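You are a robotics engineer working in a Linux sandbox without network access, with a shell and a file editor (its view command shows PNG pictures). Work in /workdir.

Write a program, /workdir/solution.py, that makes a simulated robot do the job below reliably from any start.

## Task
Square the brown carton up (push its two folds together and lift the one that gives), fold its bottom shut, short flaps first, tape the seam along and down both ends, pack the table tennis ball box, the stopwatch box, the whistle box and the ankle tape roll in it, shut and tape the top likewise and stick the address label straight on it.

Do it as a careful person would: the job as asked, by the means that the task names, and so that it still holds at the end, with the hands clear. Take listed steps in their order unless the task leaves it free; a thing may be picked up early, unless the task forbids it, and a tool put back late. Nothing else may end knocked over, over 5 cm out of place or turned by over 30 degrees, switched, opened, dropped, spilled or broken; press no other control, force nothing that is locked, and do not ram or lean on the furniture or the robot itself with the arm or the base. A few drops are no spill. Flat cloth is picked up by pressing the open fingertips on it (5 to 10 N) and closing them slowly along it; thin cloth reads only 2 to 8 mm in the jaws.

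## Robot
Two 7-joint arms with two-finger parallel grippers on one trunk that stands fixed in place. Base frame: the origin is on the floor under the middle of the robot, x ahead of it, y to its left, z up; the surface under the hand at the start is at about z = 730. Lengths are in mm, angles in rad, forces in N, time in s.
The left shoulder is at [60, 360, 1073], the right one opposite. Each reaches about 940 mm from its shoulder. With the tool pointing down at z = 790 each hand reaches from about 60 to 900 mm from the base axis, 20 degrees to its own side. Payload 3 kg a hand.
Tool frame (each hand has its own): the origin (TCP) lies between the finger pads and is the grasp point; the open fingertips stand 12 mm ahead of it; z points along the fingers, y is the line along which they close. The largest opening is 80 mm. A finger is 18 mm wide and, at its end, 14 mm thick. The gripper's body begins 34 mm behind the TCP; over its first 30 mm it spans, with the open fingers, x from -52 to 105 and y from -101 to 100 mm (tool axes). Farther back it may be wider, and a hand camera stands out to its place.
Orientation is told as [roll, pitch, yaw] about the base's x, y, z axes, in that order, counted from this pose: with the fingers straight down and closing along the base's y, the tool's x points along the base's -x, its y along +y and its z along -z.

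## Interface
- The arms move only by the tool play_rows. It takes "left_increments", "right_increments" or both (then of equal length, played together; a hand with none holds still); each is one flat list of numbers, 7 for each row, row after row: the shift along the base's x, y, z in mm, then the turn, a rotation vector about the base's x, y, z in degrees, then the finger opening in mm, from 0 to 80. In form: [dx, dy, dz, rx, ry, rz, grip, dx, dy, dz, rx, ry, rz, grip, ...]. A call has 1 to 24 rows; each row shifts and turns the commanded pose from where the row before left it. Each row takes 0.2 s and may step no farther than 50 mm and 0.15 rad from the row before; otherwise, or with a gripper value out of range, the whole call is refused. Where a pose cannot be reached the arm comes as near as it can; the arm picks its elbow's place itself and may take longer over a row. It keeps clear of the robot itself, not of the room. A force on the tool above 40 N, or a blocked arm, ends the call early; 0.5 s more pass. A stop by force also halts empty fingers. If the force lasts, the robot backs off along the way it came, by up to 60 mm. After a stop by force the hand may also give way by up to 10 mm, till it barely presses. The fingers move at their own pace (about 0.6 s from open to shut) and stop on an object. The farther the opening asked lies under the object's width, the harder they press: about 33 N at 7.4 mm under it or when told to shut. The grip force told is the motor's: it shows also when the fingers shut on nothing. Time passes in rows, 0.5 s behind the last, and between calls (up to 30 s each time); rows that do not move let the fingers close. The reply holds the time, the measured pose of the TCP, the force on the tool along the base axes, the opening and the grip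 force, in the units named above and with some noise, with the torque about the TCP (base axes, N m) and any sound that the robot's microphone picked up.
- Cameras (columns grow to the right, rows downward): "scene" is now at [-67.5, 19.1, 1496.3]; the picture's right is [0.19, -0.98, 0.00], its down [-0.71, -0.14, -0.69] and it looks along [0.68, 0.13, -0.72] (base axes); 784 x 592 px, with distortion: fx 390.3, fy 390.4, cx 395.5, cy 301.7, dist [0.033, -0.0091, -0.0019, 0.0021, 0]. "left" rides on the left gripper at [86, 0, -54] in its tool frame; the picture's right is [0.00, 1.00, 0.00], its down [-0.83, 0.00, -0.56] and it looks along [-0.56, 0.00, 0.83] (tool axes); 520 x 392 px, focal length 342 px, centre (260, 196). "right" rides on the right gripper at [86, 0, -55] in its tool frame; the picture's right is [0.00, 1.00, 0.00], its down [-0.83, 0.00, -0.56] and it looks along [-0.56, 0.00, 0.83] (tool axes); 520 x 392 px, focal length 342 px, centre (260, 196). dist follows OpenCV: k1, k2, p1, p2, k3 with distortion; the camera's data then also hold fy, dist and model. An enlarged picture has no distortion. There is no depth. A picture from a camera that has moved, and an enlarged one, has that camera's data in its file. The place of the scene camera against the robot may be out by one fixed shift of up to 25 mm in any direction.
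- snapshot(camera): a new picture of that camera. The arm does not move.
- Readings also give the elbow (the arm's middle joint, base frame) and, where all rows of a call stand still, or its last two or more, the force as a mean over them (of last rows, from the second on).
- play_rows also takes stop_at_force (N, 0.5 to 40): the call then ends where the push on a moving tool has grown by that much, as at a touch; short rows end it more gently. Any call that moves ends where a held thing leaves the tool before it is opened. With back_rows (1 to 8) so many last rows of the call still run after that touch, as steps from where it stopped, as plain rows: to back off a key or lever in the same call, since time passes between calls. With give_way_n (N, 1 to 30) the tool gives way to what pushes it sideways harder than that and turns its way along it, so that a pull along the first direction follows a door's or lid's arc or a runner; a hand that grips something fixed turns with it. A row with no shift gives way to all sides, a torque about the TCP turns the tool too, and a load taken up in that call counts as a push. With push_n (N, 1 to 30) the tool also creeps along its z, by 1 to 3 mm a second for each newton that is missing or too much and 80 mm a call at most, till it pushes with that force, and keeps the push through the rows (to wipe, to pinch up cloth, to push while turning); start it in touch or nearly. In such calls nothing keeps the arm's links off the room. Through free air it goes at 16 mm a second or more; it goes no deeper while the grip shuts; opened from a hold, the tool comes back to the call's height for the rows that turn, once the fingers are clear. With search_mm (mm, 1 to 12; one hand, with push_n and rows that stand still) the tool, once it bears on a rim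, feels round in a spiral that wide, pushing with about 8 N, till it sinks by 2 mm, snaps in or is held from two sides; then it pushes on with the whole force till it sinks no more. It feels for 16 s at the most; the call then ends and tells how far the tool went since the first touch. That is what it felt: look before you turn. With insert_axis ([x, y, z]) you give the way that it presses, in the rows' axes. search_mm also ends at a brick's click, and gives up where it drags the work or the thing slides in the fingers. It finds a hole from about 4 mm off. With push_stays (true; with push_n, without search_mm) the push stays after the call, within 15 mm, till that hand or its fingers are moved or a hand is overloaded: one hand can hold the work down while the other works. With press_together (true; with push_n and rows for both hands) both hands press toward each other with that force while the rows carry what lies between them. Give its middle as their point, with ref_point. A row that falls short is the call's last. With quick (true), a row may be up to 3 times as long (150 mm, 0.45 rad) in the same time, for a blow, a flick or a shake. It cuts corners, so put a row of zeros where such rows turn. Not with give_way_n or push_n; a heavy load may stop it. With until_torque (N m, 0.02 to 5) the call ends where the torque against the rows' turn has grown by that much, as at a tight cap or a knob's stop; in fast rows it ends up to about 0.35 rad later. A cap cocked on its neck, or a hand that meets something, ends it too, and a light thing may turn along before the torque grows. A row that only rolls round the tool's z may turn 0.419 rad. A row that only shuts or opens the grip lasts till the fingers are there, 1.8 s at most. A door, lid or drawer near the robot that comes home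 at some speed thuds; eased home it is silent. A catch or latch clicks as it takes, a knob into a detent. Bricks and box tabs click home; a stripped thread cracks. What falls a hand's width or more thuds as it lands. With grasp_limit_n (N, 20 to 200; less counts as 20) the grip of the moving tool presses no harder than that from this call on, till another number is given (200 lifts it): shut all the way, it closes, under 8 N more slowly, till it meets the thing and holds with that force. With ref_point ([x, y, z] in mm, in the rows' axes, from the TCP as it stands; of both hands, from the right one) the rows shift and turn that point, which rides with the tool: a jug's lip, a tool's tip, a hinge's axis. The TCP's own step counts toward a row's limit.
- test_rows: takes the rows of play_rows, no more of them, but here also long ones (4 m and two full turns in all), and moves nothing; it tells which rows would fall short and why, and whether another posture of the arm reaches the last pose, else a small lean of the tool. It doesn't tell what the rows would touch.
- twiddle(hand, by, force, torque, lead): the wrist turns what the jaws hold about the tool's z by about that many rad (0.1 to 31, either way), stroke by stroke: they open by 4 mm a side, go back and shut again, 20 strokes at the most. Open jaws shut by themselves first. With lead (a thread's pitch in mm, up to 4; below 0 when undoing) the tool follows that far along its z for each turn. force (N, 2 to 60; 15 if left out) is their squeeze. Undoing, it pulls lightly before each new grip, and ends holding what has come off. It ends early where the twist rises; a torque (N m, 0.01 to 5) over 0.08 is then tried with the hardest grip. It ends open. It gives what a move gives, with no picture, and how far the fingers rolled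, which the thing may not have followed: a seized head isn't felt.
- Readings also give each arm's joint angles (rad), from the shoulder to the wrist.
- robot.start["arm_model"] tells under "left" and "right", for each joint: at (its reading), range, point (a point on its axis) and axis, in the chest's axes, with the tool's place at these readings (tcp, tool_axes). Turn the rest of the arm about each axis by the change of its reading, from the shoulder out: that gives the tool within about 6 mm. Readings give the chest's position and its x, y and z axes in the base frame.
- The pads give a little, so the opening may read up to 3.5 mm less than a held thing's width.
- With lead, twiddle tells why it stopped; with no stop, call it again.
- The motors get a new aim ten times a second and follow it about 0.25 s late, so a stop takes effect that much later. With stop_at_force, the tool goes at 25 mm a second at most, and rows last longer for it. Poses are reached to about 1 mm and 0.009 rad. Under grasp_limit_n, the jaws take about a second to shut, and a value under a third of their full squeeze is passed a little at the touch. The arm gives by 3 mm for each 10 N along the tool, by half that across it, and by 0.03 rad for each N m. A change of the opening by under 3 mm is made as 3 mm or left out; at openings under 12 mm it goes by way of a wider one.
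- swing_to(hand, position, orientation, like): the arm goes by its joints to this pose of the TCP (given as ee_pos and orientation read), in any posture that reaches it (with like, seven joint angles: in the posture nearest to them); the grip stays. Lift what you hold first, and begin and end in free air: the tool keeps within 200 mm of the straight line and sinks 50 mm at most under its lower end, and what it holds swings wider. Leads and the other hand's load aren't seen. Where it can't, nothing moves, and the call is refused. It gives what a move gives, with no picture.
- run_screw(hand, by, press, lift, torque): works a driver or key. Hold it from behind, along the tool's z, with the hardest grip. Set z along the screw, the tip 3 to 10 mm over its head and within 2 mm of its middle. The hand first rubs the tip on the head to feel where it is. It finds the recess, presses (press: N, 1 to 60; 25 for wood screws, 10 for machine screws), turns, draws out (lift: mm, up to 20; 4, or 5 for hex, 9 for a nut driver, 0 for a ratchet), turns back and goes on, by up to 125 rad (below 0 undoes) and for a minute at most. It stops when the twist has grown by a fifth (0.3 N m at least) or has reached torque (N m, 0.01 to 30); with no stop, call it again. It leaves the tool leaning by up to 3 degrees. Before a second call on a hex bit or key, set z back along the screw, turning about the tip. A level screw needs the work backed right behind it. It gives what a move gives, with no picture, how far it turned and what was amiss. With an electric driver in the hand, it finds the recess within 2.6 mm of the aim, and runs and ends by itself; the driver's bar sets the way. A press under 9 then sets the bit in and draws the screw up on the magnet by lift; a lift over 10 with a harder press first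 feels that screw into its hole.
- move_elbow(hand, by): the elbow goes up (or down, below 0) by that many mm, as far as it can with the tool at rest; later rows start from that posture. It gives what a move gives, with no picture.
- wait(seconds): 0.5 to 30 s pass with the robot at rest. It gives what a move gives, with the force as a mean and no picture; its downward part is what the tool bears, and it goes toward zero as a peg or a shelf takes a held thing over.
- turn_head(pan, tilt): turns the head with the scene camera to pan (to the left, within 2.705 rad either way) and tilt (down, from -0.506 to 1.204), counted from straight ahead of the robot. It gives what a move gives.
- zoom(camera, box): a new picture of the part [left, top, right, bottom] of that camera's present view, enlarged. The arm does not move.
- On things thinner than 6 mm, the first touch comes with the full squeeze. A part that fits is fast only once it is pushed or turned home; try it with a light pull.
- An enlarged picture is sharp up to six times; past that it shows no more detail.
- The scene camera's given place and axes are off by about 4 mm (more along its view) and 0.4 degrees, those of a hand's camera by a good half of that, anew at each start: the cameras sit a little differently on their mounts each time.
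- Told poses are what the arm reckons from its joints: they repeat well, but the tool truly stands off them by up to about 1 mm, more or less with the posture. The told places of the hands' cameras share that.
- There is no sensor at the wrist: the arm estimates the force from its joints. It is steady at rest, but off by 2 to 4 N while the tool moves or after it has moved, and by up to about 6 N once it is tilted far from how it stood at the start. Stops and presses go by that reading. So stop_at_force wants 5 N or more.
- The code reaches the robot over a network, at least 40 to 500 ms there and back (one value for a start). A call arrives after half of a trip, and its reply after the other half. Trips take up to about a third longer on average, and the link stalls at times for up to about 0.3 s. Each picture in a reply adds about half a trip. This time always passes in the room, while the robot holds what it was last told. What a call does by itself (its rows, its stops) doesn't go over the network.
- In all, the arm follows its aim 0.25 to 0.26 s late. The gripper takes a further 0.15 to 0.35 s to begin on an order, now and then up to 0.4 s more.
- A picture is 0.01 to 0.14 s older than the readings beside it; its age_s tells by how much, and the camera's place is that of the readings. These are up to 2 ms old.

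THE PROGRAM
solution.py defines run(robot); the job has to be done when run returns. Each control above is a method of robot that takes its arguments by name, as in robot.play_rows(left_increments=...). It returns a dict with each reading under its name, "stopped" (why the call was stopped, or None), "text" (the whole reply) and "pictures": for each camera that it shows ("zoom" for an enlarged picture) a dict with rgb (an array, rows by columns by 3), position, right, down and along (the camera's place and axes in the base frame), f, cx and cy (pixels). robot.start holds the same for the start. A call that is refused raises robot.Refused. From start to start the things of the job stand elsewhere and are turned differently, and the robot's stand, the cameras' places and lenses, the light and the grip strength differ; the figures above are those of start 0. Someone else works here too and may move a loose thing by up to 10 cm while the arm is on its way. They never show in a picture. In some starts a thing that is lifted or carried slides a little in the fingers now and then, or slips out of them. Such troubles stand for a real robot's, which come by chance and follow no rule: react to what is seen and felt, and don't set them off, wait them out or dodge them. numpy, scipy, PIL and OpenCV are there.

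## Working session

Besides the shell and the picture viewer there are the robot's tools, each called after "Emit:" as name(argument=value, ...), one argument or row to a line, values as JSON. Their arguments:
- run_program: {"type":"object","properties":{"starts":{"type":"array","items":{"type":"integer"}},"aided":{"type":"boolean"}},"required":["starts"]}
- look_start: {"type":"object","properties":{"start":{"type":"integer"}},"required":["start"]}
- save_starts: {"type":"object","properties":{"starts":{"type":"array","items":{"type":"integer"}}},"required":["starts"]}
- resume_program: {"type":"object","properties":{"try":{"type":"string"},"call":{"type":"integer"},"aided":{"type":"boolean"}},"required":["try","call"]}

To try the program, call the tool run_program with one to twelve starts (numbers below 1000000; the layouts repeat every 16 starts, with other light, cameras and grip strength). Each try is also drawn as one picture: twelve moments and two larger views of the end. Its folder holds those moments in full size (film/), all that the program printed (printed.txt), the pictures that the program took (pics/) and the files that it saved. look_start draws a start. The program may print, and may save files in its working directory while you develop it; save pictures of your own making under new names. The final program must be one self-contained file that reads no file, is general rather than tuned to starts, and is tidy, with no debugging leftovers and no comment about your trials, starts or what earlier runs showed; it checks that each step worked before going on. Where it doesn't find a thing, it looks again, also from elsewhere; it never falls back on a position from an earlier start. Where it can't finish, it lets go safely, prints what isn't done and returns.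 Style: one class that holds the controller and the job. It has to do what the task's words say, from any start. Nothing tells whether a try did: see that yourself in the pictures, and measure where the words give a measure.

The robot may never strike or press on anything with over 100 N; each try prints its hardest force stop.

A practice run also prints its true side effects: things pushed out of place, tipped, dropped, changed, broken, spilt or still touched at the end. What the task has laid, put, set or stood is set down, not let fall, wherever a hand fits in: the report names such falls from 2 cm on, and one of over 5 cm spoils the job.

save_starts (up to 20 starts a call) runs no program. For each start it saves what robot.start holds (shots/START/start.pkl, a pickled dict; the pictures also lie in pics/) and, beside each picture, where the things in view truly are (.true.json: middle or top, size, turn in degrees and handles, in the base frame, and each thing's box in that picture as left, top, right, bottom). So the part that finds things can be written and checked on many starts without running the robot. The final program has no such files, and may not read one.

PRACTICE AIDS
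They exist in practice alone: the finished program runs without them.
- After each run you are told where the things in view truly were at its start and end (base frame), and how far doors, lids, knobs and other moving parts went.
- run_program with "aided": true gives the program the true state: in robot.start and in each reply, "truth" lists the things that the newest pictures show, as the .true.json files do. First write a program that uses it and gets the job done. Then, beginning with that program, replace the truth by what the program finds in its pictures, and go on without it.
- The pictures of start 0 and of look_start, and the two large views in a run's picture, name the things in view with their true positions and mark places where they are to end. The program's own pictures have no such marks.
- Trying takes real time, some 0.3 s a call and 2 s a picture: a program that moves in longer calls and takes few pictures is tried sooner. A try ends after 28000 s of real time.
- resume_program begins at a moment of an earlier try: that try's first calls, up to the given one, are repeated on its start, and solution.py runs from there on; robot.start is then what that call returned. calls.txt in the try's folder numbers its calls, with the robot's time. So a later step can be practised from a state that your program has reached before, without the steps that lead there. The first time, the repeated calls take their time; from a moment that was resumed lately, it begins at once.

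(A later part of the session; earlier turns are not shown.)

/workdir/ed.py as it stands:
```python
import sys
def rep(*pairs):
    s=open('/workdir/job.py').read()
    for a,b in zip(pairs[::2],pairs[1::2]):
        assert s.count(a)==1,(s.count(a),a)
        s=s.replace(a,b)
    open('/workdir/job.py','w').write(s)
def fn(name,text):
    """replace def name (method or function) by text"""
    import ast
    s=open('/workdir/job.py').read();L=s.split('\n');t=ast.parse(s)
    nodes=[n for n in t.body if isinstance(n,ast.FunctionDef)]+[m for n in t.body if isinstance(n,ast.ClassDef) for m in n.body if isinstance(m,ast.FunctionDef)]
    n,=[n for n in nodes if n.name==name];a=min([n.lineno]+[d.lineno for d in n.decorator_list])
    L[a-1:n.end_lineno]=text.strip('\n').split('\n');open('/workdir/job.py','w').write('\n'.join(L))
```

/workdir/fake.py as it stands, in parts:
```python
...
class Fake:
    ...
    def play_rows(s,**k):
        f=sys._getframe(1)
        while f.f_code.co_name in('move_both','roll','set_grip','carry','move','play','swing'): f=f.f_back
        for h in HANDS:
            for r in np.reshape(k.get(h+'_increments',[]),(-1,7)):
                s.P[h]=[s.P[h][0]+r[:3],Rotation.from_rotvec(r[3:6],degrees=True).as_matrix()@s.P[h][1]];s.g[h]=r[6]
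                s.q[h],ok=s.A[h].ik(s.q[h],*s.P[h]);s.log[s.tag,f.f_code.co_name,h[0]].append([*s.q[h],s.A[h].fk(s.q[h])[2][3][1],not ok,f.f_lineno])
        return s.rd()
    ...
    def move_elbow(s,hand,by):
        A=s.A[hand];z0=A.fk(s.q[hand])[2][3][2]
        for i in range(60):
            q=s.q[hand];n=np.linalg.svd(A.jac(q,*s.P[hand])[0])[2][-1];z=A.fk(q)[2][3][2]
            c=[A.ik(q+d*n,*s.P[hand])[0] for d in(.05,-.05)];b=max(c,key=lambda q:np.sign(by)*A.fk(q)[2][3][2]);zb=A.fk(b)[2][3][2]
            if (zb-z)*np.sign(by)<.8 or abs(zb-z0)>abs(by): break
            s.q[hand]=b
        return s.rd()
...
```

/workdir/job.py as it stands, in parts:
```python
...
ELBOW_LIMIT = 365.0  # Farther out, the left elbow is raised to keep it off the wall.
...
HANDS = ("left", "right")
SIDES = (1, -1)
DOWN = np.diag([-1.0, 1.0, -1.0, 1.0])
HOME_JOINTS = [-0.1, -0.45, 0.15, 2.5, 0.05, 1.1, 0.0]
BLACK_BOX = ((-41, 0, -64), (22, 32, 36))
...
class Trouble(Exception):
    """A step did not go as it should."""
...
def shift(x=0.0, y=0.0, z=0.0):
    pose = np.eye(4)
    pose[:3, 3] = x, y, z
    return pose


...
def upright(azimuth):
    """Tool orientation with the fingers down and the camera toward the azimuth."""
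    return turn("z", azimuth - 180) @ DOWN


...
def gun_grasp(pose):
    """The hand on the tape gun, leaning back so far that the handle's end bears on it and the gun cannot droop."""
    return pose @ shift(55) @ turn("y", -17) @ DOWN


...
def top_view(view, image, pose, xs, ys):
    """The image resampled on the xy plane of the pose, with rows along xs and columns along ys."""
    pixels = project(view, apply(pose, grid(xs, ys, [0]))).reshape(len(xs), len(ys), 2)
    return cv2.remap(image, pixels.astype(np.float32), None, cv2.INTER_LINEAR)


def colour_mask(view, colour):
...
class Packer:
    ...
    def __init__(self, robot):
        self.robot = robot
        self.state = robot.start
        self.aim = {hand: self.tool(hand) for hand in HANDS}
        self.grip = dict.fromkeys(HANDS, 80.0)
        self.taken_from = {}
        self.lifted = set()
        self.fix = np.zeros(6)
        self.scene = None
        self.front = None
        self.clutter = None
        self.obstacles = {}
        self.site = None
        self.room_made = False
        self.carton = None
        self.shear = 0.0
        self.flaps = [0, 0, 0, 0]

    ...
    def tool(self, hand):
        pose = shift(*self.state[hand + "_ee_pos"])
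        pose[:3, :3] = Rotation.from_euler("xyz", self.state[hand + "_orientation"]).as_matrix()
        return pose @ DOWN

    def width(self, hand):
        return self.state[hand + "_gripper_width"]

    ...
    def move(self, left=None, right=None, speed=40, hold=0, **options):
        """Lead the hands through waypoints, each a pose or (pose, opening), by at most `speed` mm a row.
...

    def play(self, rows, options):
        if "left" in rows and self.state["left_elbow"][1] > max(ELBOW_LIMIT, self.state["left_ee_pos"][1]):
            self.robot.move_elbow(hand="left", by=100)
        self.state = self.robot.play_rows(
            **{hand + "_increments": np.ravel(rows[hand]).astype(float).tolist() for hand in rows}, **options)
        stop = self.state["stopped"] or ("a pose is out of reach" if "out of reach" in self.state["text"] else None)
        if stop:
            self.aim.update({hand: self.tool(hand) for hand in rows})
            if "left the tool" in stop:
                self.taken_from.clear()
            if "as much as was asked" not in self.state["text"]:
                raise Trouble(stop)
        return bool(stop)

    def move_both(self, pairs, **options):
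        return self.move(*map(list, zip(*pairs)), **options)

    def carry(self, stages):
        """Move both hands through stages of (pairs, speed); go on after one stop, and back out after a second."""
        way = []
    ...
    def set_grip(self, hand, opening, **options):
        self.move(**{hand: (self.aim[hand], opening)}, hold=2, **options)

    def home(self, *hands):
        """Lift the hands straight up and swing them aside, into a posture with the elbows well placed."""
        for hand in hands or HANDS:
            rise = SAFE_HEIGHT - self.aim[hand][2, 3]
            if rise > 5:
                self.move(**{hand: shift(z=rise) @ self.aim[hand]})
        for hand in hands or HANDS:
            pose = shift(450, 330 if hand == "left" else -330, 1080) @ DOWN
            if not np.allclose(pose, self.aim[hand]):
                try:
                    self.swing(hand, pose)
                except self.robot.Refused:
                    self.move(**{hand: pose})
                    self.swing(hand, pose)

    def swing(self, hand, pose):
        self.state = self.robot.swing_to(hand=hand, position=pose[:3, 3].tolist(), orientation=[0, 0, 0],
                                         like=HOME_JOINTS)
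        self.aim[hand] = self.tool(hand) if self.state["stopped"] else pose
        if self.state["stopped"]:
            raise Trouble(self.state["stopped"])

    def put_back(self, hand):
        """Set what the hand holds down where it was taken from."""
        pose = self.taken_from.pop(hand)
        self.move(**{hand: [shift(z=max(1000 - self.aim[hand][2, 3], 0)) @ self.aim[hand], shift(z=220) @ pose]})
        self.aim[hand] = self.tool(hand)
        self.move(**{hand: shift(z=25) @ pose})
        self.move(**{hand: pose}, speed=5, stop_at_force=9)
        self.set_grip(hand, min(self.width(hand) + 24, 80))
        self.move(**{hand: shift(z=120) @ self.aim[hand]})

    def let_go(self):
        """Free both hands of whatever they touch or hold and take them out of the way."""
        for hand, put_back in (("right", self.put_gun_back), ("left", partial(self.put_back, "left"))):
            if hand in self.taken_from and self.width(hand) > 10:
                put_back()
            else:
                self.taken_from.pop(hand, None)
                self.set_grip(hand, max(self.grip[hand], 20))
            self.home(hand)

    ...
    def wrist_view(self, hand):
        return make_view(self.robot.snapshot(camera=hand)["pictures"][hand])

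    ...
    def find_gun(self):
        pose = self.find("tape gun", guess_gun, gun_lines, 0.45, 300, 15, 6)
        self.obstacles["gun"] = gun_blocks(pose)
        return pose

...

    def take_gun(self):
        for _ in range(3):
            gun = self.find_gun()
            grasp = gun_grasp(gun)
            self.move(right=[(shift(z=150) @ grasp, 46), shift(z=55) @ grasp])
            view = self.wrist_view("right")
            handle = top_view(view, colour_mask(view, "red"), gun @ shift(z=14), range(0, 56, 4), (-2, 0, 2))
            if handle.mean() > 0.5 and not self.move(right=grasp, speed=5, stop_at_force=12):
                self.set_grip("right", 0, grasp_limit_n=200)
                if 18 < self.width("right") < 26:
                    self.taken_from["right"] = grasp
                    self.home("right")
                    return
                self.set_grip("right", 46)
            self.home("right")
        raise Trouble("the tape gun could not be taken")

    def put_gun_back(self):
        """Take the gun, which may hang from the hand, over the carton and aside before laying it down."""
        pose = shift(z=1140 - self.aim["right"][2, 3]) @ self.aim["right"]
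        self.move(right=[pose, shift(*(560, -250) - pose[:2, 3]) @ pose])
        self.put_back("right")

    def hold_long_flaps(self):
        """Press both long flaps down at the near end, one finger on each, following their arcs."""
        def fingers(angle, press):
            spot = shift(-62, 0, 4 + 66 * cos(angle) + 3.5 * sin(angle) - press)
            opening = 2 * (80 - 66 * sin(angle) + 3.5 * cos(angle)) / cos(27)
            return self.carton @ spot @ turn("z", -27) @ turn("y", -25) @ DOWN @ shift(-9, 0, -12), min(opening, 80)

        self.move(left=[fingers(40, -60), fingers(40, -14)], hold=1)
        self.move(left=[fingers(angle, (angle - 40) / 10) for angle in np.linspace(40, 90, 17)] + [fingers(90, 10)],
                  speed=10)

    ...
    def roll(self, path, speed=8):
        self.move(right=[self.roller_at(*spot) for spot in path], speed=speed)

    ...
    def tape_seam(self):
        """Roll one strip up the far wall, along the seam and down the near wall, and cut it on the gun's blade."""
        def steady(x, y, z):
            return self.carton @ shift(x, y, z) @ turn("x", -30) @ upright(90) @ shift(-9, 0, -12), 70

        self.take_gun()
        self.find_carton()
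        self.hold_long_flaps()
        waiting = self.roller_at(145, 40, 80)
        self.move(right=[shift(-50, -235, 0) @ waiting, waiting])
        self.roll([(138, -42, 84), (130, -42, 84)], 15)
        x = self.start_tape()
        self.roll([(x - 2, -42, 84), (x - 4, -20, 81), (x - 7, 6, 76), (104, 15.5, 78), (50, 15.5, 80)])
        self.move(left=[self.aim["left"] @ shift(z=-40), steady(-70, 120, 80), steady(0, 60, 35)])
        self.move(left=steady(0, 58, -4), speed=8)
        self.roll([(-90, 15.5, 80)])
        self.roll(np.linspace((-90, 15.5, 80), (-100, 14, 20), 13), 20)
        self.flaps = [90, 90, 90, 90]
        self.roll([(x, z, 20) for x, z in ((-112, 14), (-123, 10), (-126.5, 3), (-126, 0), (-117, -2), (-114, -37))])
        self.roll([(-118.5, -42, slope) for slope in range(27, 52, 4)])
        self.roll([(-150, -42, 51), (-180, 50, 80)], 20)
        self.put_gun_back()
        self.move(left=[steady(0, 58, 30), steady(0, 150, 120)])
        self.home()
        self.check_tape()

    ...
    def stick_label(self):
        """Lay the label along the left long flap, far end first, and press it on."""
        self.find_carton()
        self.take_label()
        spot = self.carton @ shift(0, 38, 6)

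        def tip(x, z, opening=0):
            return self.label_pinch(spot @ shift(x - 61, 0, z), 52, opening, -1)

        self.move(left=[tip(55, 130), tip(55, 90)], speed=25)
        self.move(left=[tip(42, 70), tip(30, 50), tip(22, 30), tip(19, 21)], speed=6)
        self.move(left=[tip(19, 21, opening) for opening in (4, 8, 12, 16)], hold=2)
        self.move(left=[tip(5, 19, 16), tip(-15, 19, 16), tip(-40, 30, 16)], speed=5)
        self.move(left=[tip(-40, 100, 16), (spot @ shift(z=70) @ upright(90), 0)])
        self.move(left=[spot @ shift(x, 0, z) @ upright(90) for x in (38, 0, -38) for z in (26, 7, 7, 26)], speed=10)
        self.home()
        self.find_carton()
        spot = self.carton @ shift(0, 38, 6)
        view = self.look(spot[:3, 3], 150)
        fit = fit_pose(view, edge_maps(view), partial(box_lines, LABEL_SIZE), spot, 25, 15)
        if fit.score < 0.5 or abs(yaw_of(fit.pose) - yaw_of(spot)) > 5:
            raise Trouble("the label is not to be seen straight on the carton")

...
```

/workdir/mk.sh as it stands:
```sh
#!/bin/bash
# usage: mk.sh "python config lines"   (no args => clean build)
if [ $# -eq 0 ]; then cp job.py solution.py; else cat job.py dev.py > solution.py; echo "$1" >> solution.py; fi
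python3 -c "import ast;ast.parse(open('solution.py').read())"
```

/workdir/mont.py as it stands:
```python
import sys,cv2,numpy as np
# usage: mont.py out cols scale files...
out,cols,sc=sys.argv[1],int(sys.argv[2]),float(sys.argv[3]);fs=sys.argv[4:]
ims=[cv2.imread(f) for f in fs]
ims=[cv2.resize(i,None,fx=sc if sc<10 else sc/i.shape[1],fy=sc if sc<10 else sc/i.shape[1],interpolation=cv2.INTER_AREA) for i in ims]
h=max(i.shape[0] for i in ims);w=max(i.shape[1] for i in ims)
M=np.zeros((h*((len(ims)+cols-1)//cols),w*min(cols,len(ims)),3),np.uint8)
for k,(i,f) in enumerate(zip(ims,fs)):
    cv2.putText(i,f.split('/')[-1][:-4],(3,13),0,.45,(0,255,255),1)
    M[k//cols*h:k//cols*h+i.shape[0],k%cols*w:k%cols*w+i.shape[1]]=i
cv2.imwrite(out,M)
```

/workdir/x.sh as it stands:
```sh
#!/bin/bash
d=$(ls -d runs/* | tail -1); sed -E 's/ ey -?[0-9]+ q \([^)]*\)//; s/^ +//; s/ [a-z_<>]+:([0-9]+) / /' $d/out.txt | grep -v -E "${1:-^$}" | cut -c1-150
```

```bash
cd /workdir && c(){ sed -E 's/^ +//; s/ [a-z_<>]+:([0-9]+) / :\1 /' | cut -c1-150; }; grep -E " c(125|126|129|130|131) " runs/061_start20/out.txt | c; sed -n '/== tape the top/,/X call/p' runs/061_start20/out.txt | head -12 | c; echo; grep -E " c(36[5-9]|37[0-4]|40[6-9]|41[01]|447) " runs/061_start31/out.txt | c; echo; grep -E " c(36[5-8]|40[0-9]) " runs/061_start25/out.txt | c; grep -h taped runs/061_*/out.txt | tr '\n' ' '; for s in 25 31; do ls runs/061_start$s/pics/*.png | tail -14 | xargs -n1 basename | tr '\n' ' '; echo; done
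```

```text
L :974 c125 (526,26,958) e (-0.5,-0.0,-0.4) F (-0,-0,1) w 69.5 ey 295 q (0.3,0.1,0.3,2.4,0.8,0.2,-1.1) 
L :975 c126 (527,24,928) e (-0.2,0.2,9.2) F (-4,2,21) w 69.9 ey 288 q (0.3,0.2,0.4,2.4,0.9,0.2,-1.3) 
R :979 c129 (318,-157,966) e (0.6,-0.7,1.5) F (-1,-3,1) w 28.1 ey -358 q (-0.1,-0.1,0.1,2.9,1.3,1.6,-0.9) Tq[0.97, -1.17, 0.31]
! c130 heard: rip, rip
R :980 c130 (376,-125,1030) e (0.9,-0.6,3.3) F (-2,-3,4) w 32.3 ey -349 q (-0.0,-0.2,0.1,2.7,1.3,1.5,-0.1) Tq[1.19, -1.6, 0.15]
! c131 stopped in row 5 (left hand): passed its limit at 40 N (the readings are from after the stop); cp is now the measured one
R :981 c131 (359,-134,1052) e (0.0,0.0,0.0) F (1,0,1) w 31.5 ey -349 q (-0.0,-0.3,0.1,2.7,1.3,1.6,0.1) Tq[0.77, -0.88, 0.34]
== tape the top c348 t666.4 real889
P tape gun (387,-363,5) s0.74 err (-0.5,-0.7,0.5)
R :916 c351 (442,-358,824) e (0.6,-0.6,0.0) F (2,-2,2) w 46.0 ey -298 q (0.7,0.2,-0.4,2.7,1.8,0.0,-1.6) 
R :919 c353 (442,-358,769) e (0.8,-0.2,-0.1) F (-0,-0,0) w 46.0 ey -250 q (0.8,0.4,-0.5,2.6,2.2,0.2,-1.9) 
R :920 c354 (442,-358,769) e (0.7,-0.2,0.0) F (0,-1,1) w 22.0 ey -250 q (0.8,0.4,-0.5,2.6,2.2,0.2,-1.9) 
R :529 c355 (442,-358,1049) e (0.3,-0.1,-0.8) F (0,-1,-4) w 22.0 ey -120 q (2.2,1.0,-2.2,2.7,1.0,1.1,-0.8) Tq[0.06, 0.44, 0.0]
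R :536 c357 (450,-330,1079) e (0.4,0.0,-1.0) F (-1,-0,-4) w 22.0 ey -122 q (2.0,1.0,-2.2,2.5,0.8,1.4,-0.6) Tq[-0.03, 0.06, -0.12]
X :1271 < swing:540 < home:537 < take_gun:923 < tape_seam:966
== tape the top c368 t701.0 real929
P tape gun (386,-365,6) s0.74 err (-1.4,-0.3,0.1)
R :916 c371 (440,-359,824) e (-0.1,0.1,0.3) F (0,-1,-0) w 46.0 ey -295 q (0.8,0.2,-0.5,2.7,1.8,0.0,-1.6) 
R :919 c373 (441,-358,769) e (0.5,0.3,0.1) F (0,-2,-0) w 46.0 ey -244 q (0.8,0.4,-0.6,2.6,2.1,0.2,-1.9) 

R :971 c365 (691,41,968) e (-0.7,0.7,-0.2) F (-2,1,-6) w 22.1 ey -295 q (0.1,0.9,0.3,1.2,1.1,1.4,0.9) Tq[-0.3, -0.09, -0.43]
R :956 c366 (684,37,969) e (0.2,0.9,0.2) F (0,3,-4) w 22.1 ey -298 q (0.1,0.9,0.3,1.3,1.1,1.4,0.9) Tq[-0.29, -0.38, -0.29]
R :956 c367 (682,37,968) e (0.6,1.2,-0.1) F (2,3,-4) w 22.1 ey -298 q (0.1,0.9,0.3,1.3,1.1,1.4,0.9) Tq[-0.15, -0.64, -0.35]
! c368 heard: rip
R :956 c368 (680,36,968) e (0.4,1.6,-0.4) F (3,4,-3) w 22.1 ey -299 q (0.1,0.9,0.3,1.3,1.1,1.4,0.9) Tq[-0.1, -0.79, -0.1]
! c369 heard: rip, rip, rip
R :973 c369 (608,0,1030) e (-0.3,1.1,3.5) F (1,2,5) w 22.1 ey -325 q (0.1,0.5,0.3,1.7,1.2,1.4,0.8) Tq[-0.13, -0.05, -0.06]
L :974 c373 (536,26,879) e (0.1,-1.0,0.0) F (-2,-0,0) w 69.7 ey 308 q (0.0,0.4,0.7,2.3,0.7,0.0,-1.3) 
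! c374 stopped in row 5 (left hand): passed its limit at 43 N (the readings are from after the stop); cp is now the measured one
L :975 c374 (536,26,849) e (0.0,0.0,0.0) F (-2,-0,1) w 69.7 ey 310 q (-0.0,0.5,0.7,2.3,0.7,-0.1,-1.3) 
L :975 c406 (535,25,849) e (-0.4,0.3,9.2) F (-6,4,22) w 69.7 ey 297 q (0.1,0.5,0.6,2.3,0.9,-0.0,-1.4) 
! c407 heard: rip, rip, rip
R :976 c407 (482,-63,1031) e (-0.3,2.4,3.9) F (2,3,8) w 22.1 ey -341 q (-0.0,0.2,0.3,2.2,1.2,1.4,0.6) Tq[-0.16, -0.13, -0.02]
! c408 heard: rip
R :977 c408 (331,-140,937) e (-0.5,1.6,0.7) F (-2,1,0) w 22.1 ey -356 q (-0.1,0.0,0.2,2.8,1.4,1.5,-1.0) Tq[-0.03, -0.53, -0.35]
! c409 heard: rip, snap, rip
R :979 c409 (316,-147,885) e (-2.9,1.0,-0.4) F (-7,0,-4) w 23.4 ey -363 q (-0.1,0.2,0.2,2.8,1.4,1.4,-1.1) Tq[-0.5, 0.6, -0.11]
R :980 c410 (378,-117,947) e (-0.6,1.9,-0.2) F (-2,1,-6) w 23.4 ey -347 q (-0.1,0.1,0.2,2.7,1.4,1.4,-0.3) Tq[-0.16, 0.01, -0.23]
! c411 heard: snap
R :981 c411 (402,-105,1060) e (-0.1,1.0,-1.0) F (-1,-1,-6) w 22.1 ey -344 q (-0.0,-0.1,0.2,2.5,1.2,1.6,0.6) Tq[-0.21, 0.22, -0.38]
! c447 stopped in row 18 (left hand): passed its limit at 40 N (the readings are from after the stop); cp is now the measured one
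L :1201 c447 (544,9,847) e (0.0,0.0,0.0) F (-1,0,2) w 0.0 ey 334 q (-0.1,0.7,0.8,2.0,-0.7,0.8,-0.0) 

! c365 heard: rip, rip, rip
R :976 c365 (500,-79,1030) e (-0.6,0.2,3.1) F (-1,3,6) w 22.0 ey -344 q (-0.0,0.1,0.3,2.3,1.3,1.4,0.6) Tq[0.06, 0.21, -0.16]
! c366 heard: rip
R :977 c366 (342,-139,937) e (-0.7,-0.3,1.2) F (0,1,-1) w 22.0 ey -354 q (-0.1,0.0,0.2,2.8,1.5,1.5,-1.0) Tq[-0.05, 0.03, -0.16]
! c367 heard: rip, rip, snap, rip
R :979 c367 (325,-145,884) e (-4.3,-1.6,-1.3) F (-13,-3,-3) w 22.3 ey -362 q (-0.1,0.2,0.2,2.8,1.5,1.4,-1.1) Tq[-0.48, 1.34, -0.26]
! c368 heard: snap, rip, snap
R :980 c368 (390,-121,947) e (-1.6,-0.6,-0.1) F (-7,-2,-4) w 22.3 ey -347 q (-0.0,0.0,0.2,2.7,1.4,1.4,-0.2) Tq[-0.6, 0.79, -0.27]
L :1185 c400 (675,171,982) e (-0.4,0.4,-0.5) F (3,0,1) w 0.4 ey 301 q (0.2,0.4,0.4,1.9,-1.2,1.1,0.2) 
L :1196 c401 (561,-22,933) e (-0.3,0.0,-0.7) F (1,-1,1) w 0.4 ey 224 q (0.4,0.6,0.5,1.7,-1.0,1.4,0.3) 
L :1197 c402 (527,-34,864) e (-0.6,0.6,-0.1) F (3,2,3) w 0.4 ey 208 q (0.5,0.7,0.5,1.7,-1.1,1.4,0.4) 
L :1198 c403 (533,-32,869) e (-0.5,0.6,-0.9) F (1,-2,1) w 15.5 ey 210 q (0.5,0.7,0.5,1.7,-1.1,1.4,0.4) 
L :1199 c404 (478,-54,878) e (-0.8,0.0,-1.0) F (1,0,1) w 15.5 ey 201 q (0.5,0.7,0.6,1.8,-1.0,1.4,0.5) 
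! c405 stopped in row 7 (left hand): the held thing left the tool; cp is now the measured one
L :1200 c405 (555,-19,912) e (0.0,0.0,0.0) F (1,0,-0) w 0.4 ey 301 q (0.0,0.6,0.7,1.9,-0.6,0.9,-0.1) 
R :563 c407 (450,-330,1080) e (0.2,-0.1,0.2) F (-0,1,0) w 46.1 ey -344 q (-0.1,-0.5,0.1,2.5,0.1,1.1,0.0) 
L :563 c408 (555,-19,912) e (-0.1,-0.1,-0.1) F (1,0,-0) w 20.2 ey 301 q (0.0,0.6,0.7,1.9,-0.6,0.9,-0.1) 
L :529 c409 (555,-19,1050) e (0.1,0.2,-0.2) F (1,1,0) w 20.2 ey 307 q (-0.0,0.4,0.8,1.8,-0.4,1.2,-0.2) 
  taped 1.0   taped 1.0   taped 1.0   taped 1.0   taped 1.0   taped 1.0   taped 1.0   taped 1.0   taped 1.0   taped 1.0   taped 1.0   taped 1.0   taped 1.0   taped 1.0   taped 1.0 397_right.png 402_zoom.png 434_zoom.png 439_left.png 443_zoom.png 444_zoom.png 445_zoom.png 459_zoom.png 464_zoom.png 465_zoom.png 466_zoom.png 467_zoom.png 468_zoom.png 469_zoom.png 
401_zoom.png 404_right.png 409_zoom.png 424_zoom.png 436_zoom.png 437_zoom.png 439_right.png 445_zoom.png 474_zoom.png 480_left.png 484_zoom.png 485_zoom.png 486_zoom.png 501_zoom.png 
```

```bash
cd /workdir && P=runs/061_start25/pics; Q=runs/061_start31/pics; R=runs/061_start20/pics; ls $R/1[4-9]*.png | xargs -n1 basename | tr '\n' ' '; python3 mont.py v/m.png 3 520 $P/434_zoom.png $P/439_left.png $P/459_zoom.png $Q/474_zoom.png $Q/501_zoom.png $(ls $R/1[5-7]*zoom.png | head -1)
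```

```text
161_zoom.png 175_zoom.png 176_zoom.png 178_right.png 184_zoom.png 
```

View /workdir/v/m.png

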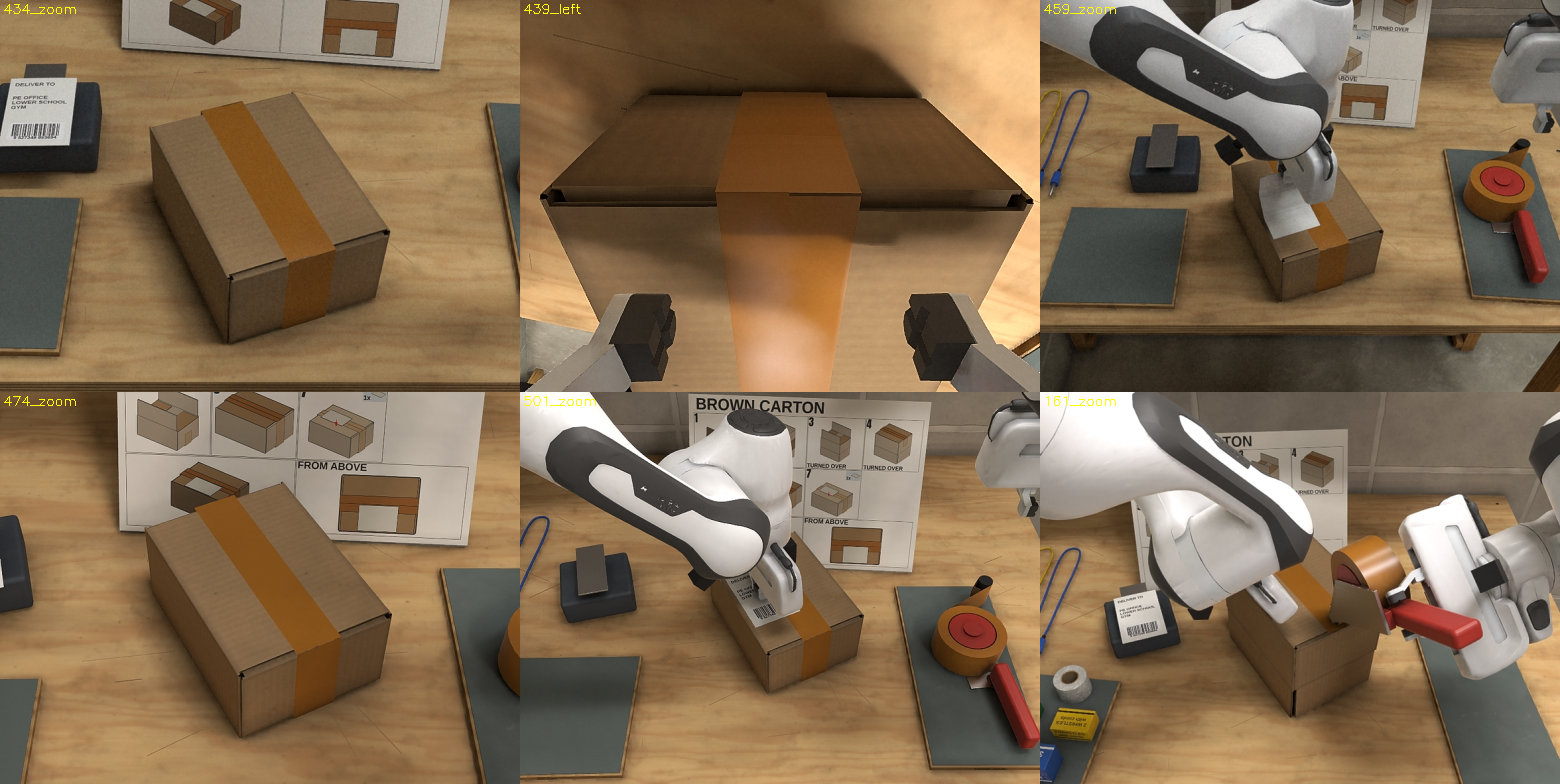

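```bash
cd /workdir && python3 - <<'E'
from ed import *
fn('swing','''
    def swing(self, hand, pose):
        """Take the hand to the pose by its joints, which also passes cleanly through a straight wrist."""
        orientation = Rotation.from_matrix((pose @ DOWN)[:3, :3]).as_euler("xyz").tolist()
        order = partial(self.robot.swing_to, hand=hand, position=pose[:3, 3].tolist(), orientation=orientation,
                        like=HOME_JOINTS)
        try:
            self.state = order()
        except self.robot.Refused:
            self.move(**{hand: pose})
            self.robot.move_elbow(hand=hand, by=200)
            self.state = order()
        self.aim[hand] = self.tool(hand) if self.state["stopped"] else pose
        self.check_stop()
''')
fn('play','''
    def play(self, rows, options):
        if "left" in rows and self.state["left_elbow"][1] > max(ELBOW_LIMIT, self.state["left_ee_pos"][1]):
            self.robot.move_elbow(hand="left", by=100)
        self.state = self.robot.play_rows(
            **{hand + "_increments": np.ravel(rows[hand]).astype(float).tolist() for hand in rows}, **options)
        if self.state["stopped"] or "out of reach" in self.state["text"]:
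            self.aim.update({hand: self.tool(hand) for hand in rows})
        return self.check_stop()

    def check_stop(self):
        """Whether the last call ended at a touch that was asked for; any other early end is trouble."""
        stop, text = self.state["stopped"], self.state["text"]
        if "left the tool" in text:
            self.taken_from.clear()
        if "out of reach" in text or stop and "as much as was asked" not in text:
            raise Trouble(stop or "a pose is out of reach")
        return bool(stop)
''')
rep('''                try:
                    self.swing(hand, pose)
                except self.robot.Refused:
                    self.move(**{hand: pose})
                    self.swing(hand, pose)
''','''                self.swing(hand, pose)
''','''            pose = shift(450, 330 if hand == "left" else -330, 1080) @ DOWN
            if not np.allclose(pose, self.aim[hand]):
                self.swing(hand, pose)
''','''            if not np.allclose(HOME[hand], self.aim[hand]):
                self.swing(hand, HOME[hand])
''','''HOME_JOINTS = ''','''HOME = {hand: np.array([[-1, 0, 0, 450], [0, 1, 0, 330 * side], [0, 0, -1, 1080], [0, 0, 0, 1.0]])
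        for hand, side in zip(HANDS, SIDES)}
HOME_JOINTS = ''',
'''        self.lifted = set()
''','''        self.lifted = set()
        self.gun_place = None
''')
fn('put_back','''
    def lay_down(self, hand):
        """Lower what the hand holds onto the place that it was taken from, let go of it and rise."""
        pose = self.taken_from[hand]
        self.move(**{hand: shift(z=30) @ pose}, speed=20)
        self.move(**{hand: pose}, speed=5, stop_at_force=9)
        self.set_grip(hand, min(self.width(hand) + 24, 80))
        del self.taken_from[hand]
        self.move(**{hand: shift(z=70) @ pose})

    def put_good_back(self):
        rise = max(1000 - self.aim["left"][2, 3], 0)
        self.move(left=[shift(z=rise) @ self.aim["left"], shift(z=220) @ self.taken_from["left"]])
        self.lay_down("left")

    def put_gun_back(self):
        """Take the gun, which may hang from the hand, over the carton and aside before laying it down."""
        pose = shift(z=1140 - self.aim["right"][2, 3]) @ self.aim["right"]
        self.move(right=[pose, shift(*(560, -250) - pose[:2, 3]) @ pose, HOME["right"]])
        self.swing("right", shift(z=70) @ self.taken_from["right"])
        self.lay_down("right")
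        self.swing("right", HOME["right"])
''')
s=open('job.py').read();a=s.rindex('    def put_gun_back');b=s.index('    def hold_long_flaps');open('job.py','w').write(s[:a]+s[b:])
rep('partial(self.put_back, "left")','self.put_good_back')
fn('take_gun','''
    def take_gun(self):
        for _ in range(3):
            gun = self.find_gun()
            grasp = gun_grasp(gun)
            self.set_grip("right", 46)
            self.swing("right", shift(z=60) @ grasp)
            view = self.wrist_view("right")
            handle = top_view(view, colour_mask(view, "red"), gun @ shift(z=14), range(0, 56, 4), (-2, 0, 2))
            if handle.mean() > 0.5 and not self.move(right=grasp, speed=5, stop_at_force=12):
                self.set_grip("right", 0, grasp_limit_n=200)
                if 18 < self.width("right") < 26:
                    self.gun_place = self.taken_from["right"] = grasp if self.gun_place is None else self.gun_place
                else:
                    self.set_grip("right", 46)
            self.move(right=shift(z=70) @ grasp, speed=10)
            self.swing("right", HOME["right"])
            if "right" in self.taken_from:
                return
        raise Trouble("the tape gun could not be taken")
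''')
s=open('job.py').read();a=s.index('        self.move(left=[self.aim["left"] @ shift(z=-40), steady');b=s.index('        self.roll([(-150, -42, 51)')
s=s[:a]+'''        self.move(left=[self.aim["left"] @ shift(z=-40), steady(-70, 120, 80), steady(0, 60, 35), steady(0, 58, 16)])
        self.move(left=steady(0, 58, -4), speed=3)
        self.roll([(-85, 15.5, 80)])
        self.flaps = [90, 90, 90, 90]
        self.roll([*np.linspace((-85, 15.5, 80), (-105, 16.5, 52), 6), (-114, 15, 50), (-123, 10, 48), (-127, 2, 46),
                   (-125, -4, 41), (-120, -5, 34), (-119, -5, 27), (-118, -5, 20), (-114.5, -29, 20)], 14)
        self.roll(np.linspace((-116.5, -33, 26), (-118.5, -38, 51), 7), 10)
'''+s[b:];open('job.py','w').write(s)
rep('(-150, -42, 51)','(-150, -38, 51)',
'''        self.move(left=[spot @ shift(x, 0, z) @ upright(90) for x in (38, 0, -38) for z in (26, 7, 7, 26)], speed=10)
''','''        for x in (38, 0, -38):
            self.move(left=[spot @ shift(x, 0, z) @ upright(90) for z in (30, 20)], speed=15)
            self.move(left=spot @ shift(x, 0, 7) @ upright(90), speed=3, hold=1)
            self.move(left=spot @ shift(x, 0, 30) @ upright(90))
''')
E
grep "== stick" runs/061_start25/out.txt | head -1
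./mk.sh "FAILS=0
_mv=Dev.move
def mv(s,left=None,right=None,**k):
    if sys._getframe(1).f_code.co_name in('stick_label',) and isinstance(left,list) and k.get('speed',9)<10:
        for w in left: _mv(s,left=w,**k);s.wrist_view('right')
    else: _mv(s,left,right,**k)
Dev.move=mv
def main(d):
    d.move(right=d.carton@shift(0,-190,70)@turn('x',35)@upright(-90));d.home=lambda *a:0;d.work()"
```

```text
== stick the label on c390 t871.5 real1097
```

```bash
cd /workdir && ls && cat mk.sh && cat dev.py && wc -l job.py solution.py && tail -60 solution.py
```

```text
TT.pkl
base.py
cal.py
cal2.py
cal3.py
calobs.pkl
cmds.pkl
data.py
dev.py
ed.py
fake.py
fix.pkl
fixtrue.pkl
geo.py
job.py
k2.py
kin.py
ktest.py
l.sh
lay.py
mk.sh
mont.py
o.sh
pics
runs
s.sh
see.py
see_old.py
shots
solution.py
start0
t1.py
t10.py
t11.py
t12.py
t13.py
t2.py
t3.py
t4.py
t5.py
t6.py
t7.py
t8.py
t9.py
top.py
v
vw.py
x.sh
#!/bin/bash
# usage: mk.sh "python config lines"   (no args => clean build)
if [ $# -eq 0 ]; then cp job.py solution.py; else cat job.py dev.py > solution.py; echo "$1" >> solution.py; fi
python3 -c "import ast;ast.parse(open('solution.py').read())"


# ---------------- development only ----------------
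import pickle, traceback, time, sys, os, glob
np.set_printoptions(suppress=True, linewidth=200)
def print(*a): open('out.txt','a').write(' '.join(map(str,a))+'\n')
_fit_pose=fit_pose;LAST={}
def fit_pose(*a,**k):
    LAST['prev']=LAST.get('fit');LAST['fit']=_fit_pose(*a,**k);return LAST['fit']
_taped=taped_part
def taped_part(*a):
    r=_taped(*a);print('  taped',round(r,2));return r
class Stop(Exception): pass
class Spy:
    def __init__(s,r):
        s.r=r;s.start=r.start;s.Refused=r.Refused;s.T={};s.at={};s.home={};s.now={};s.n=0;s.t=r.start.get('t');s.note(r.start)
    def note(s,x):
        if x.get('truth'):
            s.now={t['name']:t for t in x['truth']};s.T.update(s.now)
            for n,t in s.now.items():
                if 'carton' in n or 'plug' in n or 'lead' in n: continue
                c=np.array(t['centre']);o=s.at.setdefault(n,c);h=s.home.setdefault(n,c)
                if np.abs(c-o).max()>2.5 and not('red tape' in n and max(c[2],o[2])>775) and np.abs(o-h).max()<110 and abs(c[2]-h[2])<25 and np.abs(c-h).max()<130: print(f'  ~ c{s.n}',n,'moved',f0(c-o),'t',t.get('tilt'));s.at[n]=c
        s.t=x.get('t',s.t)
    def __getattr__(s,name):
        def call(**k):
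            s.n+=1;x=getattr(s.r,name)(**k);s.note(x)
            extra=[l for l in x['text'].split('\n') if not l.startswith(('t:','left_','right_','chest','head','left joints','right joints','truth','stops so far','hardest press'))]
            if extra and name not in('zoom','snapshot','move_elbow'): print(f'  ! c{s.n}',' | '.join(extra).replace('the force on the tool ','').replace('the commanded pose','cp')[:170])
            return x
        return call
def f1(v): return '('+','.join(f'{x:.1f}' for x in v)+')'
def f0(v): return '('+','.join(f'{x:.0f}' for x in v)+')'
def err(P,T,sym=360):
    D=np.linalg.inv(T)@P;return f1([D[0,3],D[1,3],(yaw_of(D)+sym/2)%sym-sym/2])
def true_carton(T):
    t=T.get('brown carton')
    if not t: return None
    yaw=(t['yaw']+45)%180-45;P=placed(*t['centre'],yaw);o=T.get('brown carton back wall');sh=0
    if o:
        d=local(P,o['centre']);sh=np.degrees(np.arctan(d[0]/d[1]));return P@shift(d[0]/2,d[1]/2,47),sh
    return P@shift(0,-81.75,47),None
class Dev(Packer):
    def move(s,left=None,right=None,**k):
        f=sys._getframe(1)
        while f.f_code.co_name in('move_both','roll','set_grip','carry'): f=f.f_back
        try: return Packer.move(s,left,right,**k)
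        finally:
            for h,p in zip(HANDS,(left,right)):
                if p is None: continue
                T=s.tool(h);x=''
                if h=='right' and h in s.taken_from: x='Tq'+str(s.state['right_torque'])
                print(f'    {h[0].upper()} {f.f_code.co_name}:{f.f_lineno} c{s.robot.n}',f0(T[:3,3]),'e',f1((T-s.aim[h])[:3,3]),'F',f0(s.state[h+'_force']),'w',s.width(h),'ey',round(s.state[h+'_elbow'][1]),'q',f1(s.state[h+'_joint angles']),x)
            pickle.dump((s.robot.n,{k:getattr(s,k) for k in('aim','grip','carton','flaps','taken_from')}),open('aims.pkl','ab'))
            if f.f_code.co_name in WATCH: s.peek()
    def peek(s,half=300):
        if s.scene is None: return
        s.look(s.carton[:3,3] if s.carton is not None else (560,0,780),half)
        if 'pack' in (s.cur or ''): a=s.robot.now;s.wrist_view('left');s.robot.now={**a,**s.robot.now}
        s.truth()
        g=s.robot.now.get('red tape gun')
        if g and 'right' in s.taken_from: G=s.tool('right')@np.linalg.inv(gun_grasp(np.eye(4)));print('  G gun in hand',f0(local(G,g['handles'][0])),f0(local(G,g['centre'])-(93,17,0)),'ff',s.state['right_finger_force'])
    def truth(s):
        T=s.robot.now;o=[];c=true_carton(T)
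        for n,t in sorted(T.items()):
            if 'now' in t and ('flap' in n and 2.5<abs(t['now']) and abs(t['now']-90)>.9 or 'left wall' in n and abs(t['now']-90)>1.5): o.append(''.join(w[0] for w in n.split()[2:])+f"={t['now']:.0f}")
            elif c and n in [g.name for g in GOODS]+['address label'] and np.abs(local(c[0],t['centre'])[:2]).max()<125: o.append(f"{n[:4]}{f0([*local(c[0],t['centre'])[:2],t['foot_top_z'][0]])}y{(t['yaw']-yaw_of(c[0]))%180-90:.0f}t{t['tilt']}")
        print('  T',c and f0([*c[0][:3,3],yaw_of(c[0])]),'t',T.get('brown carton',{}).get('tilt'),*o)
    def find(s,name,*a,**k):
        P=None
        try:
            P=Packer.find(s,name,*a,**k);return P
        finally:
            T=s.robot.T;e=''
            try:
                if name=='flat carton': e=err(P,placed(*T['brown carton left wall']['centre'][:2],730,T['brown carton inside']['yaw'])@shift(110))
                elif name=='tape gun': t=T['red tape gun'];e=err(P@shift(50),placed(*t['handles'][0],t['yaw'])@shift(50))
                else: t=T[name];e=err(P,placed(*t['centre'],t['yaw']+90*('label' in name)),180)+f" z{t['foot_top_z'][0]} t{t['tilt']}"
            except Exception: pass
            print('  P',name,None if P is None else f0([*P[:2,3],yaw_of(P)]),f"s{LAST['fit'].score:.2f}",'err',e)
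    def still_there(s,*a):
        r=Packer.still_there(s,*a);print('  P still',r,f"{LAST['prev'].score:.2f} {LAST['fit'].score:.2f}");return r
    def packed_at(s,g):
        r=Packer.packed_at(s,g);print('  P packed',r);s.truth();return r
    def stick_label(s):
        try: Packer.stick_label(s)
        finally: print('  P label',round(LAST['fit'].score,2),err(LAST['fit'].pose,s.carton));s.truth()
    def find_carton(s,*a,**k):
        g=(s.carton,list(s.flaps));s.keep=[]
        try: return Packer.find_carton(s,*a,**k)
        finally:
            c=true_carton(s.robot.now);f=LAST['fit']
            print(f'  P carton c{s.robot.n} s{f.score:.2f}',f0([*f.pose[:2,3],yaw_of(f.pose)]),'err',c and err(f.pose,c[0],180),f'shear {f.shear:.1f}/{c and c[1] and round(c[1],1)}',s.flaps,'WIDE'*(len(s.keep)>1));s.truth()
            pickle.dump(dict(guess=g,args=(a,k),views=[tuple(v._replace(rgb=cv2.imencode('.png',v.rgb)[1])) for v in s.keep],truth=s.robot.now,n=s.robot.n),open('carton.pkl','ab'));s.keep=[]
    def look(s,*a,**k):
        v=Packer.look(s,*a,**k);s.keep=getattr(s,'keep',[])[-3:]+[v];return v
    def roomiest(s,places,pairs_at,*a):
        P=Packer.roomiest(s,places,pairs_at,*a);pts=s.obstacle_points()
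        print('  PLAN',f0([*P[:2,3],yaw_of(P)]),'front',s.front,'room',[f0([hand_clearance(pts,*w) for w in pair]) for pair in pairs_at(P)]);return P
    def key(s): return np.r_[s.state['left_ee_pos'],s.state['right_ee_pos'],s.state['t']]
    def attempt(s,name,step):
        if s.skip and name!=s.skip or ONLY and not any(k in name for k in ONLY): return True
        s.skip=None
        if UNTIL and UNTIL in name: raise Stop
        if s.robot.n and s.cur!=name:
            s.state=s.robot.wait(seconds=.5)
            pickle.dump((s.key(),name,s.robot.n,{k:({getattr(a,'name',a):b for a,b in v.items()} if k=='obstacles' else set() if k=='lifted' else v) for k,v in vars(s).items() if k not in('robot','state','keep','skip','cur')}),open('stage.pkl','ab'))
        s.cur=name
        print(f'== {name} c{s.robot.n} t{s.robot.t} real{time.time()-T0:.0f}')
        def wrapped():
            try: step()
            except Exception:
                print('  X',' < '.join(f'{f.name}:{f.lineno}' for f in traceback.extract_tb(sys.exc_info()[2])[1:-2][::-1]));s.peek(420);raise
        ok=Packer.attempt(s,name,wrapped)
        s.fails+=not ok
        if s.fails>FAILS: raise Stop
        return ok
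def loadall(fn):
    try:
        f=open(fn,'rb')
        while 1: yield pickle.load(f)
    except Exception: pass
def run(robot):
    global T0;T0=time.time()
    d=Dev(Spy(robot));d.skip=d.cur=None;d.fails=0
    if AT:
        _,d.cur,_,st=[x for x in loadall(f'/workdir/runs/{AT[0]}/stage.pkl') if x[2]<=AT[1]][-1];vars(d).update(st);d.robot.n=AT[1];d.fails=0
        d.aim={h:d.tool(h) for h in HANDS}
        for n,v in loadall(f'/workdir/runs/{AT[0]}/aims.pkl'):
            if AT[1]-2<=n<=AT[1]: vars(d).update(v)
        d.obstacles={{g.name:g for g in GOODS}.get(a,a):b for a,b in d.obstacles.items()}
    elif robot.start['t']>1:
        best=(3,)
        for fn in sorted(glob.glob('/workdir/runs/*/stage.pkl')):
            f=open(fn,'rb')
            try:
                while 1:
                    x=pickle.load(f);e=np.abs(x[0]-d.key()).max()
                    if e<best[0]: best=(e,x)
            except Exception: pass
        _,d.skip,d.robot.n,st=best[1];vars(d).update(st);d.cur=d.skip;d.fails=0
        d.obstacles={{g.name:g for g in GOODS}.get(a,a):b for a,b in d.obstacles.items()}
    try: main(d)
    except Stop: print('STOP')
    except Exception: print(traceback.format_exc()[-700:])
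    print(f'END t{d.robot.t} real{time.time()-T0:.0f}')
def main(d): d.work()
AT=None;WATCH=();ONLY=();UNTIL=None;FAILS=9
  1265 job.py
  1422 solution.py
  2687 total
        P=Packer.roomiest(s,places,pairs_at,*a);pts=s.obstacle_points()
        print('  PLAN',f0([*P[:2,3],yaw_of(P)]),'front',s.front,'room',[f0([hand_clearance(pts,*w) for w in pair]) for pair in pairs_at(P)]);return P
    def key(s): return np.r_[s.state['left_ee_pos'],s.state['right_ee_pos'],s.state['t']]
    def attempt(s,name,step):
        if s.skip and name!=s.skip or ONLY and not any(k in name for k in ONLY): return True
        s.skip=None
        if UNTIL and UNTIL in name: raise Stop
        if s.robot.n and s.cur!=name:
            s.state=s.robot.wait(seconds=.5)
            pickle.dump((s.key(),name,s.robot.n,{k:({getattr(a,'name',a):b for a,b in v.items()} if k=='obstacles' else set() if k=='lifted' else v) for k,v in vars(s).items() if k not in('robot','state','keep','skip','cur')}),open('stage.pkl','ab'))
        s.cur=name
        print(f'== {name} c{s.robot.n} t{s.robot.t} real{time.time()-T0:.0f}')
        def wrapped():
            try: step()
            except Exception:
                print('  X',' < '.join(f'{f.name}:{f.lineno}' for f in traceback.extract_tb(sys.exc_info()[2])[1:-2][::-1]));s.peek(420);raise
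        ok=Packer.attempt(s,name,wrapped)
        s.fails+=not ok
        if s.fails>FAILS: raise Stop
        return ok
def loadall(fn):
    try:
        f=open(fn,'rb')
        while 1: yield pickle.load(f)
    except Exception: pass
def run(robot):
    global T0;T0=time.time()
    d=Dev(Spy(robot));d.skip=d.cur=None;d.fails=0
    if AT:
        _,d.cur,_,st=[x for x in loadall(f'/workdir/runs/{AT[0]}/stage.pkl') if x[2]<=AT[1]][-1];vars(d).update(st);d.robot.n=AT[1];d.fails=0
        d.aim={h:d.tool(h) for h in HANDS}
        for n,v in loadall(f'/workdir/runs/{AT[0]}/aims.pkl'):
            if AT[1]-2<=n<=AT[1]: vars(d).update(v)
        d.obstacles={{g.name:g for g in GOODS}.get(a,a):b for a,b in d.obstacles.items()}
    elif robot.start['t']>1:
        best=(3,)
        for fn in sorted(glob.glob('/workdir/runs/*/stage.pkl')):
            f=open(fn,'rb')
            try:
                while 1:
                    x=pickle.load(f);e=np.abs(x[0]-d.key()).max()
                    if e<best[0]: best=(e,x)
            except Exception: pass
        _,d.skip,d.robot.n,st=best[1];vars(d).update(st);d.cur=d.skip;d.fails=0
        d.obstacles={{g.name:g for g in GOODS}.get(a,a):b for a,b in d.obstacles.items()}
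    try: main(d)
    except Stop: print('STOP')
    except Exception: print(traceback.format_exc()[-700:])
    print(f'END t{d.robot.t} real{time.time()-T0:.0f}')
def main(d): d.work()
AT=None;WATCH=();ONLY=();UNTIL=None;FAILS=9
FAILS=0
_mv=Dev.move
def mv(s,left=None,right=None,**k):
    if sys._getframe(1).f_code.co_name in('stick_label',) and isinstance(left,list) and k.get('speed',9)<10:
        for w in left: _mv(s,left=w,**k);s.wrist_view('right')
    else: _mv(s,left,right,**k)
Dev.move=mv
def main(d):
    d.move(right=d.carton@shift(0,-190,70)@turn('x',35)@upright(-90));d.home=lambda *a:0;d.work()
```

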